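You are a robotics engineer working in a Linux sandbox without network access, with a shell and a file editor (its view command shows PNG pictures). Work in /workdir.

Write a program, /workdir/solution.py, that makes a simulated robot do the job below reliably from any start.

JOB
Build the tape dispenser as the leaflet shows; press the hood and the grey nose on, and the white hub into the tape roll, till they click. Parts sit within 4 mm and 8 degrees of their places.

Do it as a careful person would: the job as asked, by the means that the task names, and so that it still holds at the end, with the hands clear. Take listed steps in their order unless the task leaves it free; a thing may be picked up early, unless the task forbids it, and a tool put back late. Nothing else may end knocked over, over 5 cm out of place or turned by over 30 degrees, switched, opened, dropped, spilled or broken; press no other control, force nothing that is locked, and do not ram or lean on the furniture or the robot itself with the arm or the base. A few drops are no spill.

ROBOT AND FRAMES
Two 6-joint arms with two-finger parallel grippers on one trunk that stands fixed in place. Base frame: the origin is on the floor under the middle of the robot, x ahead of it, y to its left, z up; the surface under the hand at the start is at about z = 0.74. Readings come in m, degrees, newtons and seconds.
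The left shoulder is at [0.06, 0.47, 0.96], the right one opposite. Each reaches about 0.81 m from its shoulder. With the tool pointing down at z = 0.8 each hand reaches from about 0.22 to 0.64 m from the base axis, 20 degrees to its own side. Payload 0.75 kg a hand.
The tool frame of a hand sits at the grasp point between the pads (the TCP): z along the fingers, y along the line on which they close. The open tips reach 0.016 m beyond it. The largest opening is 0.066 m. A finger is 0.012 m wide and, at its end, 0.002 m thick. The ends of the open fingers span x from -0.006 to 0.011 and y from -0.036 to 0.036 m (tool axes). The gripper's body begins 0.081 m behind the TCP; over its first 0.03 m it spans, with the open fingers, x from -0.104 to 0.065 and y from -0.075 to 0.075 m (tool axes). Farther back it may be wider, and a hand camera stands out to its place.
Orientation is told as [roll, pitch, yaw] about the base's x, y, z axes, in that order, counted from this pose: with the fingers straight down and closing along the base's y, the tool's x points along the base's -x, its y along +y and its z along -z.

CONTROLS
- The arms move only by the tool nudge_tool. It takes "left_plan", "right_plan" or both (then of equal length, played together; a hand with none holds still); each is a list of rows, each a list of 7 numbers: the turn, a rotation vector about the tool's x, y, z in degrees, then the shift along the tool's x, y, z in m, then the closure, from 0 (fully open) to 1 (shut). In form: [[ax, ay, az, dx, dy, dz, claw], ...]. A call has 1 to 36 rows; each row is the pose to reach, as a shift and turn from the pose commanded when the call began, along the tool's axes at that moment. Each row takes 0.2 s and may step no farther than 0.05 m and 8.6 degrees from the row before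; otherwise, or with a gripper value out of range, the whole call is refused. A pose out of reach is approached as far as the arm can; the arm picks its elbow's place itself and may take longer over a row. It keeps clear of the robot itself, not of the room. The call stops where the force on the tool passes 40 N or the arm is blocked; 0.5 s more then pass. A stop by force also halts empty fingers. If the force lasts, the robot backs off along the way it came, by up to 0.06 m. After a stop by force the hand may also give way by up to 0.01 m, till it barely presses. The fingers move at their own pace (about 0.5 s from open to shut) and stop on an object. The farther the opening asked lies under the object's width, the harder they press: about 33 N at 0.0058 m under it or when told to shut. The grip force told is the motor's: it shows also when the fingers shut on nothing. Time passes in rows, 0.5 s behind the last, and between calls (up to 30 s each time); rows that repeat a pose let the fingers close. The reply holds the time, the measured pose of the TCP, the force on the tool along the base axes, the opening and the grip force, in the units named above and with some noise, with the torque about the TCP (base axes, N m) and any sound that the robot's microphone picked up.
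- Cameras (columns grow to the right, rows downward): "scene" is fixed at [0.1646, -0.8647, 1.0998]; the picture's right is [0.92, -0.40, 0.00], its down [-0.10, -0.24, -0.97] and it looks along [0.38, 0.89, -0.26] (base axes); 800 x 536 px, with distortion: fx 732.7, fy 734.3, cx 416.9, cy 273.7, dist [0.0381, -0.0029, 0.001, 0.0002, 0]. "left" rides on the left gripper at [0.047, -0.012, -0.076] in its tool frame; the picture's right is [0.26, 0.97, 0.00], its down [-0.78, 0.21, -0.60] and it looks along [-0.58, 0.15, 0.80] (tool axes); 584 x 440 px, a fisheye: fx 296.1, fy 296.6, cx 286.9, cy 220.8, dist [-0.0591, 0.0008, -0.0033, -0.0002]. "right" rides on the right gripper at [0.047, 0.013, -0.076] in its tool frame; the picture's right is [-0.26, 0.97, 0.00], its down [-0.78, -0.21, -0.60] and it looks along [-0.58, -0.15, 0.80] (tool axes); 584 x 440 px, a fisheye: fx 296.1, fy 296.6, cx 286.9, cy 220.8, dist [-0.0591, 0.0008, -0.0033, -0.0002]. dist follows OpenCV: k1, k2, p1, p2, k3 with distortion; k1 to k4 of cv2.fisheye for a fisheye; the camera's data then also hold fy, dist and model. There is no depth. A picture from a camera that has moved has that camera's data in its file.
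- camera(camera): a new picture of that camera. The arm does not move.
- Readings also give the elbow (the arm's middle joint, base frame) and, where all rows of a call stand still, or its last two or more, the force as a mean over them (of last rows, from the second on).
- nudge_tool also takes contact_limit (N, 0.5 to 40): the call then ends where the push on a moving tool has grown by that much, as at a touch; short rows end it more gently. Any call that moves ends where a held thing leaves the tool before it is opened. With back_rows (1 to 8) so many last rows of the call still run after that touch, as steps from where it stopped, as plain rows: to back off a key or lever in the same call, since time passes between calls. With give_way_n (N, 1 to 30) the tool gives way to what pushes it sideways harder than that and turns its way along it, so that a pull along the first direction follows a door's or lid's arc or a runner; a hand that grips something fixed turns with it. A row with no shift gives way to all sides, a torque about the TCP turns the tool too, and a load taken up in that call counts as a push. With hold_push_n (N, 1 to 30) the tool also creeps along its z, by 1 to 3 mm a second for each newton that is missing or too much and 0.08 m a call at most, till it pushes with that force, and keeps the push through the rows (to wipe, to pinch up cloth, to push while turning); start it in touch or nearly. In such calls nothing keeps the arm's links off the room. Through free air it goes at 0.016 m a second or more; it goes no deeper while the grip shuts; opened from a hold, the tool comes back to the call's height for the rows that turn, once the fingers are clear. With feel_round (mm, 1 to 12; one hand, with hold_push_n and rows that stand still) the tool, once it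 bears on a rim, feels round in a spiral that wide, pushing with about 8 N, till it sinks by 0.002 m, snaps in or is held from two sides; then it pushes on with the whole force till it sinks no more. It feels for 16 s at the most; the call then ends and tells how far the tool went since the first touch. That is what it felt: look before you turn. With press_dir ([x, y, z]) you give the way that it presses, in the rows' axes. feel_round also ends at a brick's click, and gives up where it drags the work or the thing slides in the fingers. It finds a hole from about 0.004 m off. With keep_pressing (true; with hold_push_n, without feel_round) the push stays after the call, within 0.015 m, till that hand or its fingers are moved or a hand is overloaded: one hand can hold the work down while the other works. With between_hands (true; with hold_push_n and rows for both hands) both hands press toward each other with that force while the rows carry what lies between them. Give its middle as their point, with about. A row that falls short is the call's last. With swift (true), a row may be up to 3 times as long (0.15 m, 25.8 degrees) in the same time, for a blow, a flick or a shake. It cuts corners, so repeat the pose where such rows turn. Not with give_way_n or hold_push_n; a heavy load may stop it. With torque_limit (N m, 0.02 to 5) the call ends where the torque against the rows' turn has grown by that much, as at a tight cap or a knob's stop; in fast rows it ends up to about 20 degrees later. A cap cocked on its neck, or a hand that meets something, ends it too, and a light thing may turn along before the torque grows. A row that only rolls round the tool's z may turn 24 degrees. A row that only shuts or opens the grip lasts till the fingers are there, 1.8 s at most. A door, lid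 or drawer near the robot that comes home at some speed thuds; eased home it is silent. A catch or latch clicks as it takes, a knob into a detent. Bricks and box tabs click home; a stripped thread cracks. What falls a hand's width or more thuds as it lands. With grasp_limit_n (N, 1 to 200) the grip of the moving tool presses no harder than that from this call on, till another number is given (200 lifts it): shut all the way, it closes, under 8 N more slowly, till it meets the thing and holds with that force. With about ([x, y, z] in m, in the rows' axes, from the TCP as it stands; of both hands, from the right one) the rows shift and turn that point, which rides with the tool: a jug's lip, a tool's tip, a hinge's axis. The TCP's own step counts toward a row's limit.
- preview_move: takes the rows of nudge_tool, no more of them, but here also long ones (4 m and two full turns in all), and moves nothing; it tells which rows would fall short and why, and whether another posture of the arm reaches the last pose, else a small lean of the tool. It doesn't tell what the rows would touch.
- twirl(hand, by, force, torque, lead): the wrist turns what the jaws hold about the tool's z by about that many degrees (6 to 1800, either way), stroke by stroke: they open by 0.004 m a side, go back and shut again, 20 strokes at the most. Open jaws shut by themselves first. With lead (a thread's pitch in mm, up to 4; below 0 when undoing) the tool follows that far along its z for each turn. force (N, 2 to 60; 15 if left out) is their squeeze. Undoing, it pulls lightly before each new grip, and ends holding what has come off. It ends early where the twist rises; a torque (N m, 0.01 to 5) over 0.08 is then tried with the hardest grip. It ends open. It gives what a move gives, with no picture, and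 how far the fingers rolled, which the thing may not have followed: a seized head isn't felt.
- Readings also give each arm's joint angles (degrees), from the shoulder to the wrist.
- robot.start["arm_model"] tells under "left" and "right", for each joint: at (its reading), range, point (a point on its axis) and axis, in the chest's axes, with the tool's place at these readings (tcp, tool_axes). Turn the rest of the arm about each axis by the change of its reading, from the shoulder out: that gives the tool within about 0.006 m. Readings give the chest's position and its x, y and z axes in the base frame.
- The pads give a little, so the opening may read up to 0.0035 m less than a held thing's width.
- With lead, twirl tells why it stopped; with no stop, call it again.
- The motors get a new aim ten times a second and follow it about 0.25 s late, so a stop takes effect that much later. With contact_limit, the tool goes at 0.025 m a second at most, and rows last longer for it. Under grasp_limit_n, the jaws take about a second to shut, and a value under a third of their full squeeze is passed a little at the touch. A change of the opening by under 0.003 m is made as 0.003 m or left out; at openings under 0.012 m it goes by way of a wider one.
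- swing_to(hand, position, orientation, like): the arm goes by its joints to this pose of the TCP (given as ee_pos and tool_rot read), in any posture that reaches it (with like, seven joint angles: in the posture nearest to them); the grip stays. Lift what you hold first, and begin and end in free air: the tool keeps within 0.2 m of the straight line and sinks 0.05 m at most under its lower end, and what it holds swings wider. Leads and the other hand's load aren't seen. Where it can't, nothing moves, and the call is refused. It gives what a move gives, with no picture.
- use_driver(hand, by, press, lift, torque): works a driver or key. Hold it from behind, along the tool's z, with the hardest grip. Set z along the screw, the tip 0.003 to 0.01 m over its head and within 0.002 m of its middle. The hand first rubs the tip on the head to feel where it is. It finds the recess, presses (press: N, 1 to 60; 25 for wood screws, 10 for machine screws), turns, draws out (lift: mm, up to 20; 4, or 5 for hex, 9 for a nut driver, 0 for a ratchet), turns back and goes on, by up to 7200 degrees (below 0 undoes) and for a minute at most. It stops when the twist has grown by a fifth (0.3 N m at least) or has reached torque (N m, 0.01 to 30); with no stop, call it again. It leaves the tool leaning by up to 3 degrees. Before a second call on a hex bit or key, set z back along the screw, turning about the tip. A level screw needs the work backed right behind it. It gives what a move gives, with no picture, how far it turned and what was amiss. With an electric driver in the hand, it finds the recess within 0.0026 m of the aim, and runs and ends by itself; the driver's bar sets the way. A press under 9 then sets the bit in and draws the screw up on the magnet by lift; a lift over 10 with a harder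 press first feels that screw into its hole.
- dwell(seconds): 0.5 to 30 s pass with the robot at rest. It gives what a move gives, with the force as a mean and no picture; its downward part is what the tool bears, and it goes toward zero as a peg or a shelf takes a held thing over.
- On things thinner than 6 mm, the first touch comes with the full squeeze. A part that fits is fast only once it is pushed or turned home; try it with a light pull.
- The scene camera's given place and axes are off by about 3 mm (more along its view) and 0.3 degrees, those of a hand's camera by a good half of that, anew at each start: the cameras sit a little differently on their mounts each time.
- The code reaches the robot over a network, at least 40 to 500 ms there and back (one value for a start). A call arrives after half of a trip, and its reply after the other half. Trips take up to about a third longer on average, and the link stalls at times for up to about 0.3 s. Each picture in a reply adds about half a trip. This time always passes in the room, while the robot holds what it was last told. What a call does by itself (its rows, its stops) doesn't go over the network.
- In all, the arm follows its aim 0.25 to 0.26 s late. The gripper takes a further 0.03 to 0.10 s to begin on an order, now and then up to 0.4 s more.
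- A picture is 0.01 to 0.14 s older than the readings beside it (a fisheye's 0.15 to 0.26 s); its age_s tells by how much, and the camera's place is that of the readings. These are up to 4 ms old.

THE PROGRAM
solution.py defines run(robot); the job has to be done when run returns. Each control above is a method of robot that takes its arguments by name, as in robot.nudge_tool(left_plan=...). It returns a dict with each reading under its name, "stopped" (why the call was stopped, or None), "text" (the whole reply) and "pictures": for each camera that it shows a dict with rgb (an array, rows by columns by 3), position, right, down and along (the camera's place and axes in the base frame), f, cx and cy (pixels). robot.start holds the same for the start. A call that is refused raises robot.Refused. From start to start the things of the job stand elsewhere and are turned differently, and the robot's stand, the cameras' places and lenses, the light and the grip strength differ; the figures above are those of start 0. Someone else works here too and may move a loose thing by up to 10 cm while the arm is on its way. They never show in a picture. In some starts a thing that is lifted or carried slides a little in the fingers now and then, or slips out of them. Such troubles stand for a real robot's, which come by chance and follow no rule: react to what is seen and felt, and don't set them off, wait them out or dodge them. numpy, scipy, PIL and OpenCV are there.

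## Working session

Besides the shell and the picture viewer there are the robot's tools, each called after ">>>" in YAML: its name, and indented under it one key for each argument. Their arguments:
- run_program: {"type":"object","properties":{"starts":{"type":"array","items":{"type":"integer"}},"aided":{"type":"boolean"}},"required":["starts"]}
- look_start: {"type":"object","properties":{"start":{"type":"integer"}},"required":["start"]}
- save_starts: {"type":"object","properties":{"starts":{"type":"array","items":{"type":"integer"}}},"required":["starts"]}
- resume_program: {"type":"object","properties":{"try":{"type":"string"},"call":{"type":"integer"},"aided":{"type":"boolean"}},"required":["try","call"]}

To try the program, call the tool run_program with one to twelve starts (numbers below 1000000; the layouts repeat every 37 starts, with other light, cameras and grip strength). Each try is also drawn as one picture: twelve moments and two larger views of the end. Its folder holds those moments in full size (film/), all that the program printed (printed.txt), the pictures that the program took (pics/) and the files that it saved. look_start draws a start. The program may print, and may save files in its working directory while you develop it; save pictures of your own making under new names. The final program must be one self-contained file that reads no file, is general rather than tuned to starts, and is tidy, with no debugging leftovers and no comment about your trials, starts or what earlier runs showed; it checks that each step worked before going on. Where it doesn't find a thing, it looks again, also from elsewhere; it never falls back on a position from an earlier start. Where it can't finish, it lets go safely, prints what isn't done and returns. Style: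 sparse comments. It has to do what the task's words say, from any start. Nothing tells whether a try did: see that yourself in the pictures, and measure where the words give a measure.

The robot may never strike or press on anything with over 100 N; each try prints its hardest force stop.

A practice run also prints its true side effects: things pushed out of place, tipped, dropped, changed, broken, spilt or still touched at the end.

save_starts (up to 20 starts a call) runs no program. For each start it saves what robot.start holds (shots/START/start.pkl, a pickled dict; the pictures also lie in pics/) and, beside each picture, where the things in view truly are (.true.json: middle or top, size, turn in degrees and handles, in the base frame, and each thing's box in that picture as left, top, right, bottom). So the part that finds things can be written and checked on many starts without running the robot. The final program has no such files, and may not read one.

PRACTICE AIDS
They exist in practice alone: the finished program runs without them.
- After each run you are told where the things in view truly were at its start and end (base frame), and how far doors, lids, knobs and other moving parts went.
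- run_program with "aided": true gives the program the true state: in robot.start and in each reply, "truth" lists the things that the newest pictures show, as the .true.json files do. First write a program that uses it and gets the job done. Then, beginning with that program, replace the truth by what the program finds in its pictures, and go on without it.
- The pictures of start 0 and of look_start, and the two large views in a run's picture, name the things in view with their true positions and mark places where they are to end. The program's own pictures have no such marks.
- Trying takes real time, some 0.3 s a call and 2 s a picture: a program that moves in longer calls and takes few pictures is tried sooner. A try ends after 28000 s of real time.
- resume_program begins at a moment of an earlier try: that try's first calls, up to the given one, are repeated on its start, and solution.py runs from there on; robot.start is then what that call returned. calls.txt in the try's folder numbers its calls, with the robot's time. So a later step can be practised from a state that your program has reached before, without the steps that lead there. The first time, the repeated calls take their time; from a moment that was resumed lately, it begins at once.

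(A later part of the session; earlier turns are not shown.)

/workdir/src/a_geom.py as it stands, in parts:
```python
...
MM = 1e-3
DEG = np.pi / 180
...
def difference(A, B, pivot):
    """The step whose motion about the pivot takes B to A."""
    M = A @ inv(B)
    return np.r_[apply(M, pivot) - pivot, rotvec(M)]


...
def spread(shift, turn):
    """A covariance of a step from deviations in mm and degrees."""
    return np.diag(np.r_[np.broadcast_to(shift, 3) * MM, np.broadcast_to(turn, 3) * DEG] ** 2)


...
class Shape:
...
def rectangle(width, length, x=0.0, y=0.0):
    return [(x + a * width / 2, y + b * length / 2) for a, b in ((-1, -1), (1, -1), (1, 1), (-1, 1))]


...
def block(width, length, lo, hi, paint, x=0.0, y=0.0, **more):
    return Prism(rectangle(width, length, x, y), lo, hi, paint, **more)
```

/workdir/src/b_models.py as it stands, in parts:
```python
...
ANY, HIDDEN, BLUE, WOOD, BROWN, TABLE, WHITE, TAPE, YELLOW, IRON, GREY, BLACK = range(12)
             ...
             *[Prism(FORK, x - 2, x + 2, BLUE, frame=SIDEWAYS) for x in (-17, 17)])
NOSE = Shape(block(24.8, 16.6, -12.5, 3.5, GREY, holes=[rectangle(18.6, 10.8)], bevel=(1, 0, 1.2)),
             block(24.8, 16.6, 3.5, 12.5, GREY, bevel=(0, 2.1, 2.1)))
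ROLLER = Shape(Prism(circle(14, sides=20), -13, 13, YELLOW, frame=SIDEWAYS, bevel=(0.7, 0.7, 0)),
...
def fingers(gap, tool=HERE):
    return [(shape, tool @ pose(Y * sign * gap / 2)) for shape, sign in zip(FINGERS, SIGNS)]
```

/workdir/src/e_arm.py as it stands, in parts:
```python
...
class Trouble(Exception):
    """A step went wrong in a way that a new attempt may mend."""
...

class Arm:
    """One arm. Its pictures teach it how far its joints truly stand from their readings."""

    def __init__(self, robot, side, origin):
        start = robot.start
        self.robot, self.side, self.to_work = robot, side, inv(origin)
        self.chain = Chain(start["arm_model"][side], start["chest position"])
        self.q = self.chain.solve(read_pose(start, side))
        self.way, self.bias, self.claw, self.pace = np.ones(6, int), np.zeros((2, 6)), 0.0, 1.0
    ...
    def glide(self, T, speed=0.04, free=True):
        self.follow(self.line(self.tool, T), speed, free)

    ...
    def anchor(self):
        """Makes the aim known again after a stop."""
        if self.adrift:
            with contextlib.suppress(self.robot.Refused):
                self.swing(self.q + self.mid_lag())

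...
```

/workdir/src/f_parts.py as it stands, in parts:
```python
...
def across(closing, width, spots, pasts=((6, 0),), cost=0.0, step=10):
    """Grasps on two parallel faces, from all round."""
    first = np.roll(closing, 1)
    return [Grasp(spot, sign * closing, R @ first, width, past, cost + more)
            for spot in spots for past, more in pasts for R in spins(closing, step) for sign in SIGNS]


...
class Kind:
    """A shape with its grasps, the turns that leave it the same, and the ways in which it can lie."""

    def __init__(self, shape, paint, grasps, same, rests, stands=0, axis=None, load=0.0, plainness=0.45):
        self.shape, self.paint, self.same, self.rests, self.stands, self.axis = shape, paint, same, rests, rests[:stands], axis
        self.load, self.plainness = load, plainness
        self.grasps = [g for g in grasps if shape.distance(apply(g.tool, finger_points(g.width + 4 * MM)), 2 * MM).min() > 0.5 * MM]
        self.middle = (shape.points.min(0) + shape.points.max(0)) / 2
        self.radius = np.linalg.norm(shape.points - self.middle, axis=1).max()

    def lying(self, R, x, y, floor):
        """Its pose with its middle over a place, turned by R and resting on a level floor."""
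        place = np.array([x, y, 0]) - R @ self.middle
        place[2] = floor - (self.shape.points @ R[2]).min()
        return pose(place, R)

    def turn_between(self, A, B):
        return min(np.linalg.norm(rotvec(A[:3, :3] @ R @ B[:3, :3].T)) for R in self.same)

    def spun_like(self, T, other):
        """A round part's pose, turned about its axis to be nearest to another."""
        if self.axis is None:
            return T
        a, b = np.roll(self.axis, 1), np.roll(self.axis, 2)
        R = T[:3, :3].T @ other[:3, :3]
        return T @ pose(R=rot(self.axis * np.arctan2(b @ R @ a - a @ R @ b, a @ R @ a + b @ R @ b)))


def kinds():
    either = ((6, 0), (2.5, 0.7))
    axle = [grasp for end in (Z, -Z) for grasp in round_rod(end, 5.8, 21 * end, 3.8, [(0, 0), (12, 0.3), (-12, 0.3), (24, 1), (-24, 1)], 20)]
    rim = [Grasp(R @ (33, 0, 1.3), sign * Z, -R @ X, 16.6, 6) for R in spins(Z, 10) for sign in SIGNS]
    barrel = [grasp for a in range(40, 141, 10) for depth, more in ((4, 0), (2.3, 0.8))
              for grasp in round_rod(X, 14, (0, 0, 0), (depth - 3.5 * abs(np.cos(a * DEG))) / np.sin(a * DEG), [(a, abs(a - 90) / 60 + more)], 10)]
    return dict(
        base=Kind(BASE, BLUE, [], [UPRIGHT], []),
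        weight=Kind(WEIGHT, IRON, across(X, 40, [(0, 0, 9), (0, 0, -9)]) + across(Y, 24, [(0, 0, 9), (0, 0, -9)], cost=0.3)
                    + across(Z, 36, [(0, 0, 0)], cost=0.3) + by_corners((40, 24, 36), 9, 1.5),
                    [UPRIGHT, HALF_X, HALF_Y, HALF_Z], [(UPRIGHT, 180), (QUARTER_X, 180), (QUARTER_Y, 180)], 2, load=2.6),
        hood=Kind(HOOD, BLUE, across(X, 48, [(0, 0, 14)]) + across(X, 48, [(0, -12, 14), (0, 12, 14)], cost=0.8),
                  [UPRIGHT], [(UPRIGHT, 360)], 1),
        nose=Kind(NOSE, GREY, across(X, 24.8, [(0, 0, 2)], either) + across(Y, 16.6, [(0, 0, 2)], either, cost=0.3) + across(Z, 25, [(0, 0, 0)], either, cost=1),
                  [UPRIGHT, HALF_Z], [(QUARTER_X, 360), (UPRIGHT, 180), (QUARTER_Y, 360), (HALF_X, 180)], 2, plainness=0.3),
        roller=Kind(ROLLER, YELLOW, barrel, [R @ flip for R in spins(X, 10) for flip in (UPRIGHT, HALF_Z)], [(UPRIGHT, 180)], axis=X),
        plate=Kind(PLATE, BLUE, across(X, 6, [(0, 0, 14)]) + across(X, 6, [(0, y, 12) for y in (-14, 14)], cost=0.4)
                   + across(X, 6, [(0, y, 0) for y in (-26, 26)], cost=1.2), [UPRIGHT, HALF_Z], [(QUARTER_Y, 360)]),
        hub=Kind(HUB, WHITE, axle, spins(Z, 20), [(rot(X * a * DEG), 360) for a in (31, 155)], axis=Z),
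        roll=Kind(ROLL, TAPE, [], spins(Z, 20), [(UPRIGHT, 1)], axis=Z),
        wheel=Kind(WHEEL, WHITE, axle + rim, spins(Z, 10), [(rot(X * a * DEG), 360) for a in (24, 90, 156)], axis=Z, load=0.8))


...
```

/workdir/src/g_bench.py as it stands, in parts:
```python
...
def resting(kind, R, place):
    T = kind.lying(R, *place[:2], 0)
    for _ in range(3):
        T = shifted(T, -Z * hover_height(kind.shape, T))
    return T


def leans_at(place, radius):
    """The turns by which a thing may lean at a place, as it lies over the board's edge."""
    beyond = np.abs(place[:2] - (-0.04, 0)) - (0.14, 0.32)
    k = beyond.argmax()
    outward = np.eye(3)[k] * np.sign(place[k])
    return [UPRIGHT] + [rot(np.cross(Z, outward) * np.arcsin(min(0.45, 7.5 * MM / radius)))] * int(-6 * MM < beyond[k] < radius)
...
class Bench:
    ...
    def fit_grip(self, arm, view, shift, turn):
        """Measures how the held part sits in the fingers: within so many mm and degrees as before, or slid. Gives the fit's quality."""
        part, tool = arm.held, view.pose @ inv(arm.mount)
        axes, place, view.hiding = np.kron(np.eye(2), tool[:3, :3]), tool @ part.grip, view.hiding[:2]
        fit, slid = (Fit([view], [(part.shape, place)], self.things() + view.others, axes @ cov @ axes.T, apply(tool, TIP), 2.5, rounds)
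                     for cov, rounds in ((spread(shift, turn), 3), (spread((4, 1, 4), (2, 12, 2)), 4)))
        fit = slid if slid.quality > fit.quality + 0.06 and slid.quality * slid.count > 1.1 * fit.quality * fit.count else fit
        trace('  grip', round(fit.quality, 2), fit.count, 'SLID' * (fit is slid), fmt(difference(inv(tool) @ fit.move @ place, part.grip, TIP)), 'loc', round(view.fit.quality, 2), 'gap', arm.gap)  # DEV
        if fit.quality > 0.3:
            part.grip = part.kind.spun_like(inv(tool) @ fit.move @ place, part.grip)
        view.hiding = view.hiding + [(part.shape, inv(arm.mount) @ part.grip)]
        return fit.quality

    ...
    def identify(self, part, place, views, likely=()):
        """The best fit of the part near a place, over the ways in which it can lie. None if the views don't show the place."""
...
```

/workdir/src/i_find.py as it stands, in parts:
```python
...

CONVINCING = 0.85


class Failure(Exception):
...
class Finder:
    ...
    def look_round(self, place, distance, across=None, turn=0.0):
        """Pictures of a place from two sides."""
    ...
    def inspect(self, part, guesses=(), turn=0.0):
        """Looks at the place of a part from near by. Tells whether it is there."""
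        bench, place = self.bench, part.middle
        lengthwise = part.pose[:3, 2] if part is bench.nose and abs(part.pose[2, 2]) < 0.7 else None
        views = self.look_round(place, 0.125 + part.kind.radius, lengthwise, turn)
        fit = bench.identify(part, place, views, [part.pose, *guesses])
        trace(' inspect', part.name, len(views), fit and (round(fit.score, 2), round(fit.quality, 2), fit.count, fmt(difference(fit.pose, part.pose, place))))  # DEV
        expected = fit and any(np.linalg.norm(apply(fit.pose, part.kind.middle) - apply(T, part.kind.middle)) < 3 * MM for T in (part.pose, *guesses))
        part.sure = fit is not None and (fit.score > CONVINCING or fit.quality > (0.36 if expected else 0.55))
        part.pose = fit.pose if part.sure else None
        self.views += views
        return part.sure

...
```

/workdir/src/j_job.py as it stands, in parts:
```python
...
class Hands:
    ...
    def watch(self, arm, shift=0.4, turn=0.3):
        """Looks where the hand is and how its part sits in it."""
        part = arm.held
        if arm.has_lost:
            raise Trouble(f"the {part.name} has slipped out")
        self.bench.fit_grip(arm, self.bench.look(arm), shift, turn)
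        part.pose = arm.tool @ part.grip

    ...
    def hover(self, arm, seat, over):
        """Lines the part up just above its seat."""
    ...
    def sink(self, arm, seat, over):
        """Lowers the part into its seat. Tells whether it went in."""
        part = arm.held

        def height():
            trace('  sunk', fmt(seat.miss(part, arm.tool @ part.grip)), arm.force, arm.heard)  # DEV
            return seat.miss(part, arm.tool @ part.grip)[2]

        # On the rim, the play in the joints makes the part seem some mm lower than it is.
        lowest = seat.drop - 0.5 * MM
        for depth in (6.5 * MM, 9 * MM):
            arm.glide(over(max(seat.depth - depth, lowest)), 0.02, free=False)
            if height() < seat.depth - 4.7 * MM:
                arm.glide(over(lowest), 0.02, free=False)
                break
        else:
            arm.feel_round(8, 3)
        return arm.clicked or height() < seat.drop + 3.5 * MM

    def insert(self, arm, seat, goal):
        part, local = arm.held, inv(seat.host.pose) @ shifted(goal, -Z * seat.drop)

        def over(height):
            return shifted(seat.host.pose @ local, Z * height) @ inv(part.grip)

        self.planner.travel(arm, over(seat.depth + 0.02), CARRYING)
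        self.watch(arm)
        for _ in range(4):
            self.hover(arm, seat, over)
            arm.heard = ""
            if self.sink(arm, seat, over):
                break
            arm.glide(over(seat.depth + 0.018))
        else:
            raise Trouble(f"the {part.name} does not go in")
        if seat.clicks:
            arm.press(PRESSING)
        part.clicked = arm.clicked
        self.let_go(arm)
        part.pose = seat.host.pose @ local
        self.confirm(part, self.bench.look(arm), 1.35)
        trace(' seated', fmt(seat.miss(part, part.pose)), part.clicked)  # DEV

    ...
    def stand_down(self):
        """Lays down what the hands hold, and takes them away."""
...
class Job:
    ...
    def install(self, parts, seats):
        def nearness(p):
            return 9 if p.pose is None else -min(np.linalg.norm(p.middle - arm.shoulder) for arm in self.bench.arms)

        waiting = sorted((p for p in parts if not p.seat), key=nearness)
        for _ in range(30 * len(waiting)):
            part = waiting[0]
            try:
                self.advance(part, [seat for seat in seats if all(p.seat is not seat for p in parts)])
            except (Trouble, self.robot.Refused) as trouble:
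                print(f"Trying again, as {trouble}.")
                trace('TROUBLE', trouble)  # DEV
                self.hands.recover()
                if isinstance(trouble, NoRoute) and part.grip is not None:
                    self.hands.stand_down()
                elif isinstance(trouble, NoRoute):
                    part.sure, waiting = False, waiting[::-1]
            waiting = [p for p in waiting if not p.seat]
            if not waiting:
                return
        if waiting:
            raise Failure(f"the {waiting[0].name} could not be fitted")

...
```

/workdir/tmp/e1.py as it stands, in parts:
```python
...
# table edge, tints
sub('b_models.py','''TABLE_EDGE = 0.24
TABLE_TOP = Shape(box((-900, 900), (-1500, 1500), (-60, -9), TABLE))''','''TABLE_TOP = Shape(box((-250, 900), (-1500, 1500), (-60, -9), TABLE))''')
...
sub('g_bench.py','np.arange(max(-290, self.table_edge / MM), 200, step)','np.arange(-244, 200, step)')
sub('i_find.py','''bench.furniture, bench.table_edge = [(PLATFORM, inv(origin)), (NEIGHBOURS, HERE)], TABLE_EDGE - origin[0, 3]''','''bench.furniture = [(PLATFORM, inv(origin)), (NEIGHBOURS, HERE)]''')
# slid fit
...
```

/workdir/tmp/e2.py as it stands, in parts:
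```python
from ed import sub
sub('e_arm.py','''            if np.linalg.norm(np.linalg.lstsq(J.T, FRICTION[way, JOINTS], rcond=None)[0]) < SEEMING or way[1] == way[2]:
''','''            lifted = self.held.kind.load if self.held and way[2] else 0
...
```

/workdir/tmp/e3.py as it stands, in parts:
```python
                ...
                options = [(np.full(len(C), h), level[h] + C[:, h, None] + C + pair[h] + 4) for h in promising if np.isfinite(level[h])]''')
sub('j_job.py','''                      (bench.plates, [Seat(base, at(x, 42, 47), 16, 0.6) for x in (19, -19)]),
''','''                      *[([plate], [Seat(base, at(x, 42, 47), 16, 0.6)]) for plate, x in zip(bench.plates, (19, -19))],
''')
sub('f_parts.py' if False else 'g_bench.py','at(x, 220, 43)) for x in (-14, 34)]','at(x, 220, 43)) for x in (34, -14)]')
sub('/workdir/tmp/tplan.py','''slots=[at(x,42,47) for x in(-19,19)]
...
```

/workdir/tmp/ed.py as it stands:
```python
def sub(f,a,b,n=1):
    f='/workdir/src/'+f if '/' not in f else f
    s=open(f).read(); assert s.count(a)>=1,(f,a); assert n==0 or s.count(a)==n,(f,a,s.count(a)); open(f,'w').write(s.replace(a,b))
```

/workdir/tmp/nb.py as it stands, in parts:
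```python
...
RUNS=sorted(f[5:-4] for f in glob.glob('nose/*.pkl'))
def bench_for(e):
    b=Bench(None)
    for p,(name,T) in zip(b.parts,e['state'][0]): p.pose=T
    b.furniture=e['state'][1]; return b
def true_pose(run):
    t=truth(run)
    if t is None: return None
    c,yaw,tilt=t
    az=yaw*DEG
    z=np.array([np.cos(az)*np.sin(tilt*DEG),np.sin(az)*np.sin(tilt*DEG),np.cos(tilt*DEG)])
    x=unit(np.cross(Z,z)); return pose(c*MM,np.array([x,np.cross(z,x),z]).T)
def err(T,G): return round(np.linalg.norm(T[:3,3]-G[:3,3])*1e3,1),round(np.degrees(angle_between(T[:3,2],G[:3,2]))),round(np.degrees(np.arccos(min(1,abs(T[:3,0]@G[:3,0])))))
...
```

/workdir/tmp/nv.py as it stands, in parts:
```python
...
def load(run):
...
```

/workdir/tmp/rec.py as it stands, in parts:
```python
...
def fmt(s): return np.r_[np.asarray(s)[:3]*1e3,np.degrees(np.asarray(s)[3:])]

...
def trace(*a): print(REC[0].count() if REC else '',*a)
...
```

View /workdir/tmp/o.png

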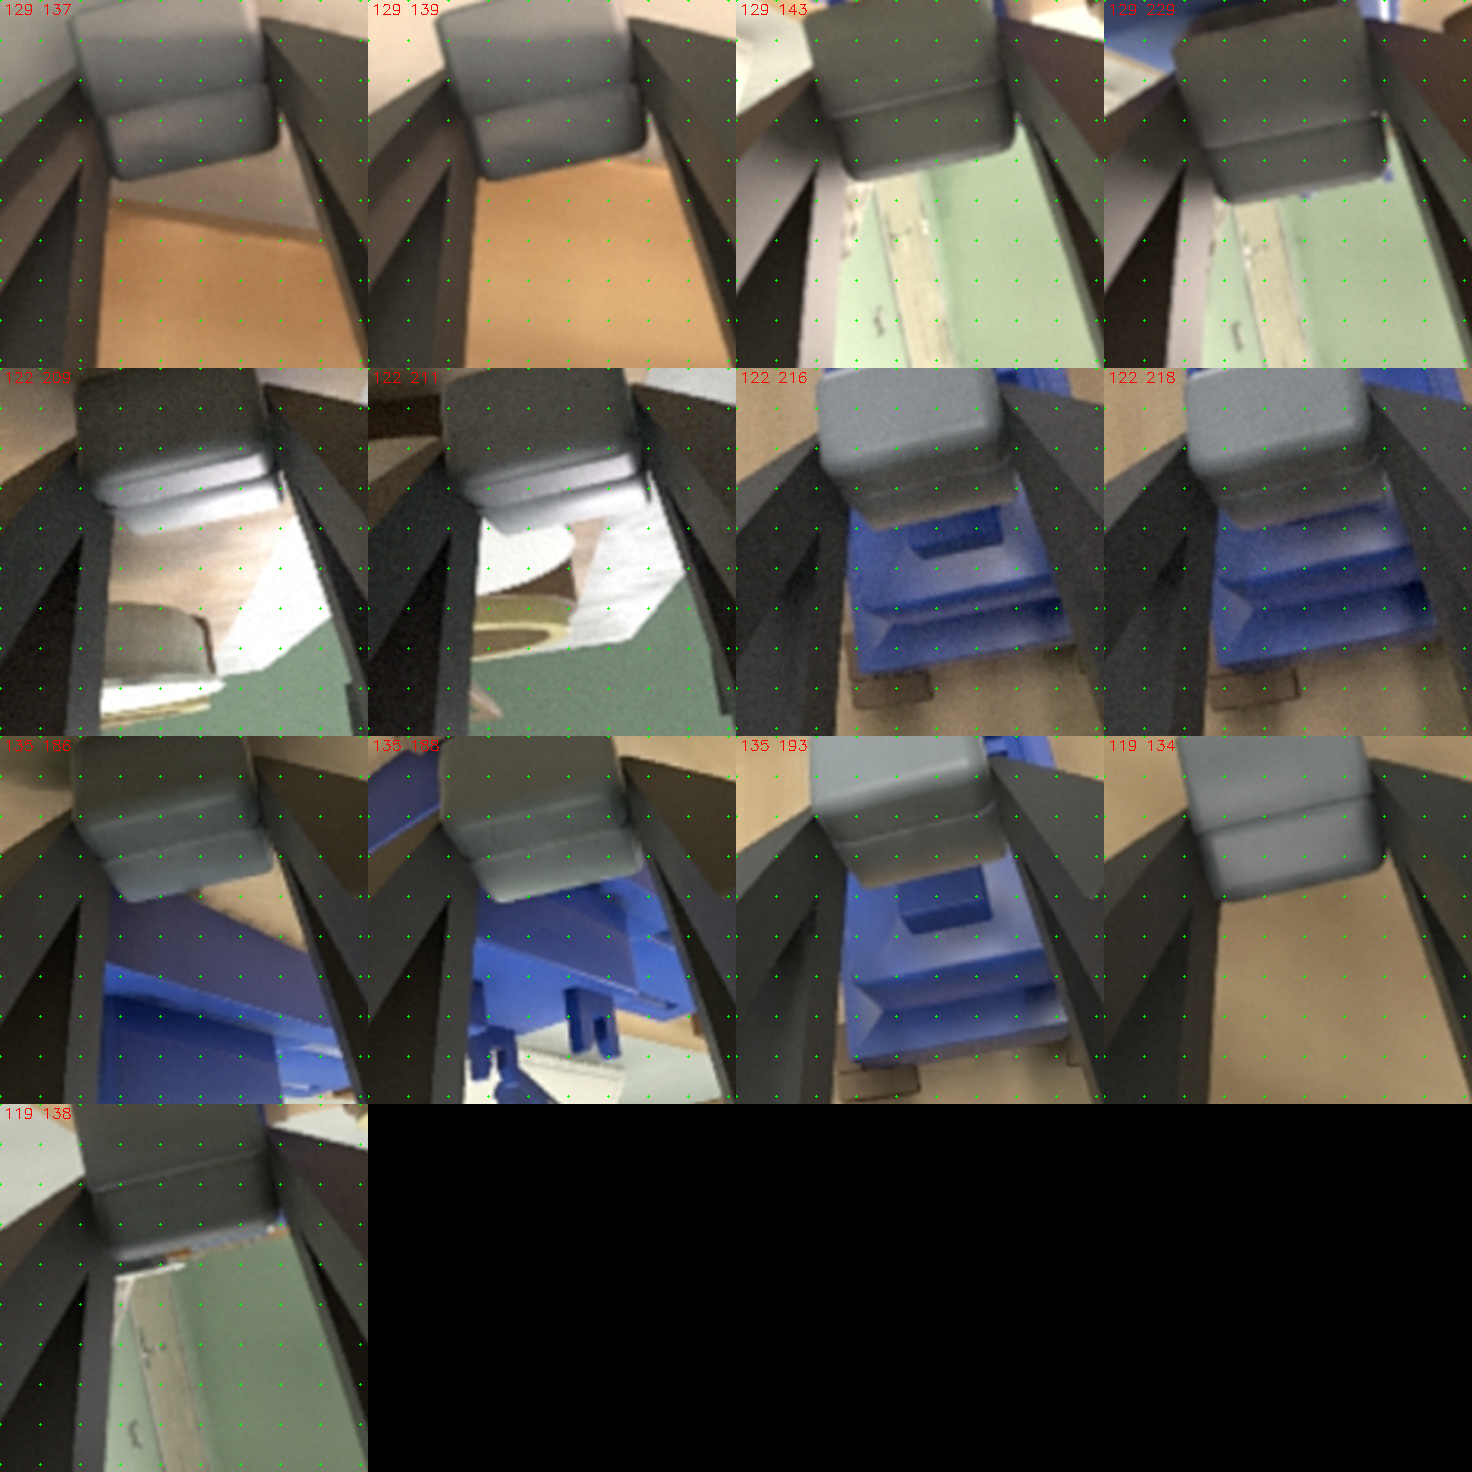

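```bash
cd /workdir/tmp; python - <<'E'
from ed import sub
sub('b_models.py','''NOSE = Shape(block(24.8, 16.6, -12.5, 3.5, GREY, holes=[rectangle(18.6, 10.8)], bevel=(1, 0, 1.2)),
             block(24.8, 16.6, 3.5, 12.5, GREY, bevel=(0, 2.1, 2.1)))''','''NOSE = Shape(block(24.8, 16.9, -12.5, 3.5, GREY, holes=[rectangle(19, 11.3)], bevel=(1.2, 0, 1.3)),
             block(24.8, 16.9, 3.5, 12.5, GREY, bevel=(0, 2, 2)))''')
sub('f_parts.py','across(Y, 16.6,','across(Y, 16.9,')
sub('f_parts.py','''    """A shape with its grasps, the turns that leave it the same, and the ways in which it can lie."""

    def __init__(self, shape, paint, grasps, same, rests, stands=0, axis=None, load=0.0, plainness=0.45):
        self.shape, self.paint, self.same, self.rests, self.stands, self.axis = shape, paint, same, rests, rests[:stands], axis
        self.load, self.plainness = load, plainness''','''    """A shape with its grasps, the turns that leave it the same, and the ways in which it can lie.
    Its plainness is how well it should fit a picture; its twist, by how many degrees a picture may have it turn in the fingers."""

    def __init__(self, shape, paint, grasps, same, rests, stands=0, axis=None, load=0.0, plainness=0.45, twist=12):
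        self.shape, self.paint, self.same, self.rests, self.stands, self.axis = shape, paint, same, rests, rests[:stands], axis
        self.load, self.plainness, self.twist = load, plainness, twist''')
sub('f_parts.py','2, plainness=0.3)','2, plainness=0.35, twist=3)')
sub('g_bench.py','(spread((4, 1, 4), (2, 12, 2)), 4)','(spread((4, 1, 4), (2, part.kind.twist, 2)), 4)')
sub('i_find.py','''        fit = bench.identify(part, place, views, [part.pose, *guesses])
        trace(' inspect', part.name, len(views), fit and (round(fit.score, 2), round(fit.quality, 2), fit.count, fmt(difference(fit.pose, part.pose, place))))  # DEV
''','''        fit = bench.identify(part, place, views, [part.pose, *guesses])
        trace(' inspect', part.name, len(views), fit and (round(fit.score, 2), round(fit.lead, 2), round(fit.quality, 2), fit.count, fmt(difference(fit.pose, part.pose, place))))  # DEV
        if fit and fit.score > 0.65 * CONVINCING and fit.lead < CLEAR_LEAD:
            views += self.look_round(place, 0.125 + part.kind.radius, lengthwise, turn + 90 * DEG)
            fit = bench.identify(part, place, views, [fit.pose, part.pose, *guesses])
            trace(' again', part.name, len(views), fit and (round(fit.score, 2), round(fit.lead, 2), round(fit.quality, 2), fit.count, fmt(difference(fit.pose, part.pose, place))))  # DEV
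''')
sub('i_find.py','CONVINCING = 0.85\n','CONVINCING = 0.85\nCLEAR_LEAD = 0.15\n')
sub('e_arm.py','''class Arm:''','''class Misfit(Trouble):
    """A part does not go into its seat."""


class Arm:''')
sub('j_job.py','''                arm.glide(over(lowest), 0.02, free=False)
                break
''','''                arm.glide(over(lowest), 0.02, free=False)
                break
            if height() > seat.depth + 1.5 * MM:
                return False
''')
sub('j_job.py','''        for _ in range(4):
            self.hover(arm, seat, over)
            arm.heard = ""
            if self.sink(arm, seat, over):
                break
            arm.glide(over(seat.depth + 0.018))
        else:
            raise Trouble(f"the {part.name} does not go in")''','''        for _ in range(3):
            self.hover(arm, seat, over)
            arm.heard = ""
            if self.sink(arm, seat, over):
                break
            arm.glide(over(seat.depth + 0.024), free=False)
            arm.anchor()
            self.watch(arm, (1.5, 0.5, 1.5), (1, 3, 1))
        else:
            raise Misfit(f"the {part.name} does not go in")''')
sub('j_job.py','''                if isinstance(trouble, NoRoute) and part.grip is not None:
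                    self.hands.stand_down()
                elif isinstance(trouble, NoRoute):
                    part.sure, waiting = False, waiting[::-1]''','''                if isinstance(trouble, NoRoute) or isinstance(trouble, Misfit) and part.kind.stands:
                    self.hands.stand_down()
                    part.sure, waiting = part.grip is not None, waiting[::-1] if part.grip is None else waiting''')
E
cat > ni.py <<'E'
"""current identify on all saved nose cases"""
from nb import *
for run in RUNS[int(sys.argv[1])::2]:
    D=load(run); G=true_pose(run)
    near=[e for e in D['ident'] if e['likely']][0]; far=min([e for e in D['ident'] if not e['likely']][:3],key=lambda e:np.linalg.norm(e['place']-G[:3,3]))
    s=run[-8:]
    for e in (near,far):
        b=bench_for(e); t=time.time(); f=b.identify(b.nose,e['place'],e['views'],e['likely'])
        s+=f" | {tuple(map(float,err(f.pose,G)))} score {f.score:.2f} lead {f.lead:.2f} q {f.quality:.2f} {time.time()-t:.1f}s"
    print(s,flush=True)
E
(python ni.py 0 > a1.txt 2>&1 & python ni.py 1 > a2.txt 2>&1; wait); cat a1.txt a2.txt
```

```text
5_start0 | (0.8, 10.0, 10.0) score 1.67 lead 0.52 q 0.65 1.3s | (0.6, 9.0, 9.0) score 1.34 lead 0.16 q 0.81 2.1s
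_start13 | (0.6, 9.0, 9.0) score 1.46 lead 0.39 q 0.61 1.5s | (0.4, 11.0, 11.0) score 1.28 lead 0.17 q 0.70 2.1s
_start23 | (0.5, 11.0, 11.0) score 1.61 lead 0.65 q 0.73 1.4s | (0.6, 10.0, 10.0) score 1.41 lead 0.37 q 0.69 2.1s
_start28 | (0.3, 5.0, 5.0) score 1.74 lead 0.66 q 0.78 1.3s | (0.5, 2.0, 2.0) score 1.27 lead 0.31 q 0.71 1.9s
start113 | (0.9, 0.0, 0.0) score 1.46 lead 0.38 q 0.63 2.0s | (0.4, 1.0, 1.0) score 1.36 lead 0.20 q 0.76 1.8s
start116 | (0.7, 1.0, 2.0) score 1.29 lead 0.40 q 0.52 1.9s | (0.5, 1.0, 1.0) score 0.99 lead 0.20 q 0.64 2.8s
start119 | (0.7, 5.0, 5.0) score 1.50 lead 0.35 q 0.65 1.4s | (0.5, 5.0, 5.0) score 1.48 lead 0.40 q 0.67 1.9s
start122 | (1.3, 0.0, 0.0) score 1.47 lead 0.43 q 0.64 1.4s | (0.7, 0.0, 0.0) score 1.42 lead 0.13 q 0.84 2.0s
start131 | (0.5, 14.0, 14.0) score 1.32 lead 0.51 q 0.65 1.5s | (0.5, 14.0, 14.0) score 1.31 lead 0.37 q 0.73 2.0s
start140 | (1.5, 1.0, 1.0) score 1.49 lead 0.23 q 0.71 1.3s | (1.9, 90.0, 90.0) score 1.34 lead 0.02 q 0.80 1.9s
5_start1 | (1.6, 0.0, 0.0) score 1.62 lead 0.44 q 0.76 1.2s | (0.6, 89.0, 89.0) score 1.15 lead 0.37 q 0.72 1.7s
_start16 | (0.7, 4.0, 4.0) score 1.36 lead 0.45 q 0.69 1.5s | (0.8, 4.0, 4.0) score 1.58 lead 0.48 q 0.79 1.9s
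_start26 | (1.2, 1.0, 1.0) score 1.48 lead 0.35 q 0.73 1.3s | (1.0, 0.0, 0.0) score 1.37 lead 0.24 q 0.83 2.0s
5_start6 | (0.7, 0.0, 0.0) score 1.54 lead 0.38 q 0.71 1.5s | (0.8, 1.0, 1.0) score 1.35 lead 0.25 q 0.73 2.1s
start114 | (0.8, 0.0, 0.0) score 1.44 lead 0.32 q 0.67 1.4s | (0.4, 1.0, 1.0) score 1.36 lead 0.28 q 0.79 2.9s
start118 | (0.3, 8.0, 8.0) score 0.87 lead 0.09 q 0.44 1.4s | (0.5, 7.0, 7.0) score 1.39 lead 0.19 q 0.73 2.0s
start120 | (0.9, 4.0, 4.0) score 1.50 lead 0.53 q 0.61 1.4s | (0.6, 4.0, 4.0) score 1.41 lead 0.23 q 0.81 2.0s
start129 | (0.9, 0.0, 0.0) score 1.01 lead 0.34 q 0.57 1.4s | (12.8, 149.0, 83.0) score 0.60 lead 0.04 q 0.39 3.0s
start135 | (0.1, 13.0, 13.0) score 1.54 lead 0.46 q 0.75 1.6s | (0.6, 13.0, 13.0) score 1.36 lead 0.28 q 0.78 2.1s
start147 | (0.7, 1.0, 1.0) score 1.69 lead 0.52 q 0.71 1.4s | (0.7, 0.0, 0.0) score 1.31 lead 0.08 q 0.84 2.1s
```

```bash
cd /workdir && ls && wc -l src/* && cat build.sh
```

```text
__pycache__
build.sh
pics
runs
shots
solution.py
src
start0
tmp
versions
   231 src/a_geom.py
    84 src/b_models.py
   301 src/c_vision.py
    70 src/d_kin.py
   284 src/e_arm.py
   151 src/f_parts.py
   291 src/g_bench.py
   310 src/h_plan.py
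   131 src/i_find.py
   328 src/j_job.py
  2181 total
#!/bin/bash
# build.sh [extra dev files appended]; without extras the lines marked "# DEV" are stripped
cd /workdir
if [ $# -eq 0 ]; then cat src/*.py | grep -v '# DEV$' > solution.py; else cat src/*.py "$@" > solution.py; fi
python3 -m py_compile solution.py && wc -l solution.py
```

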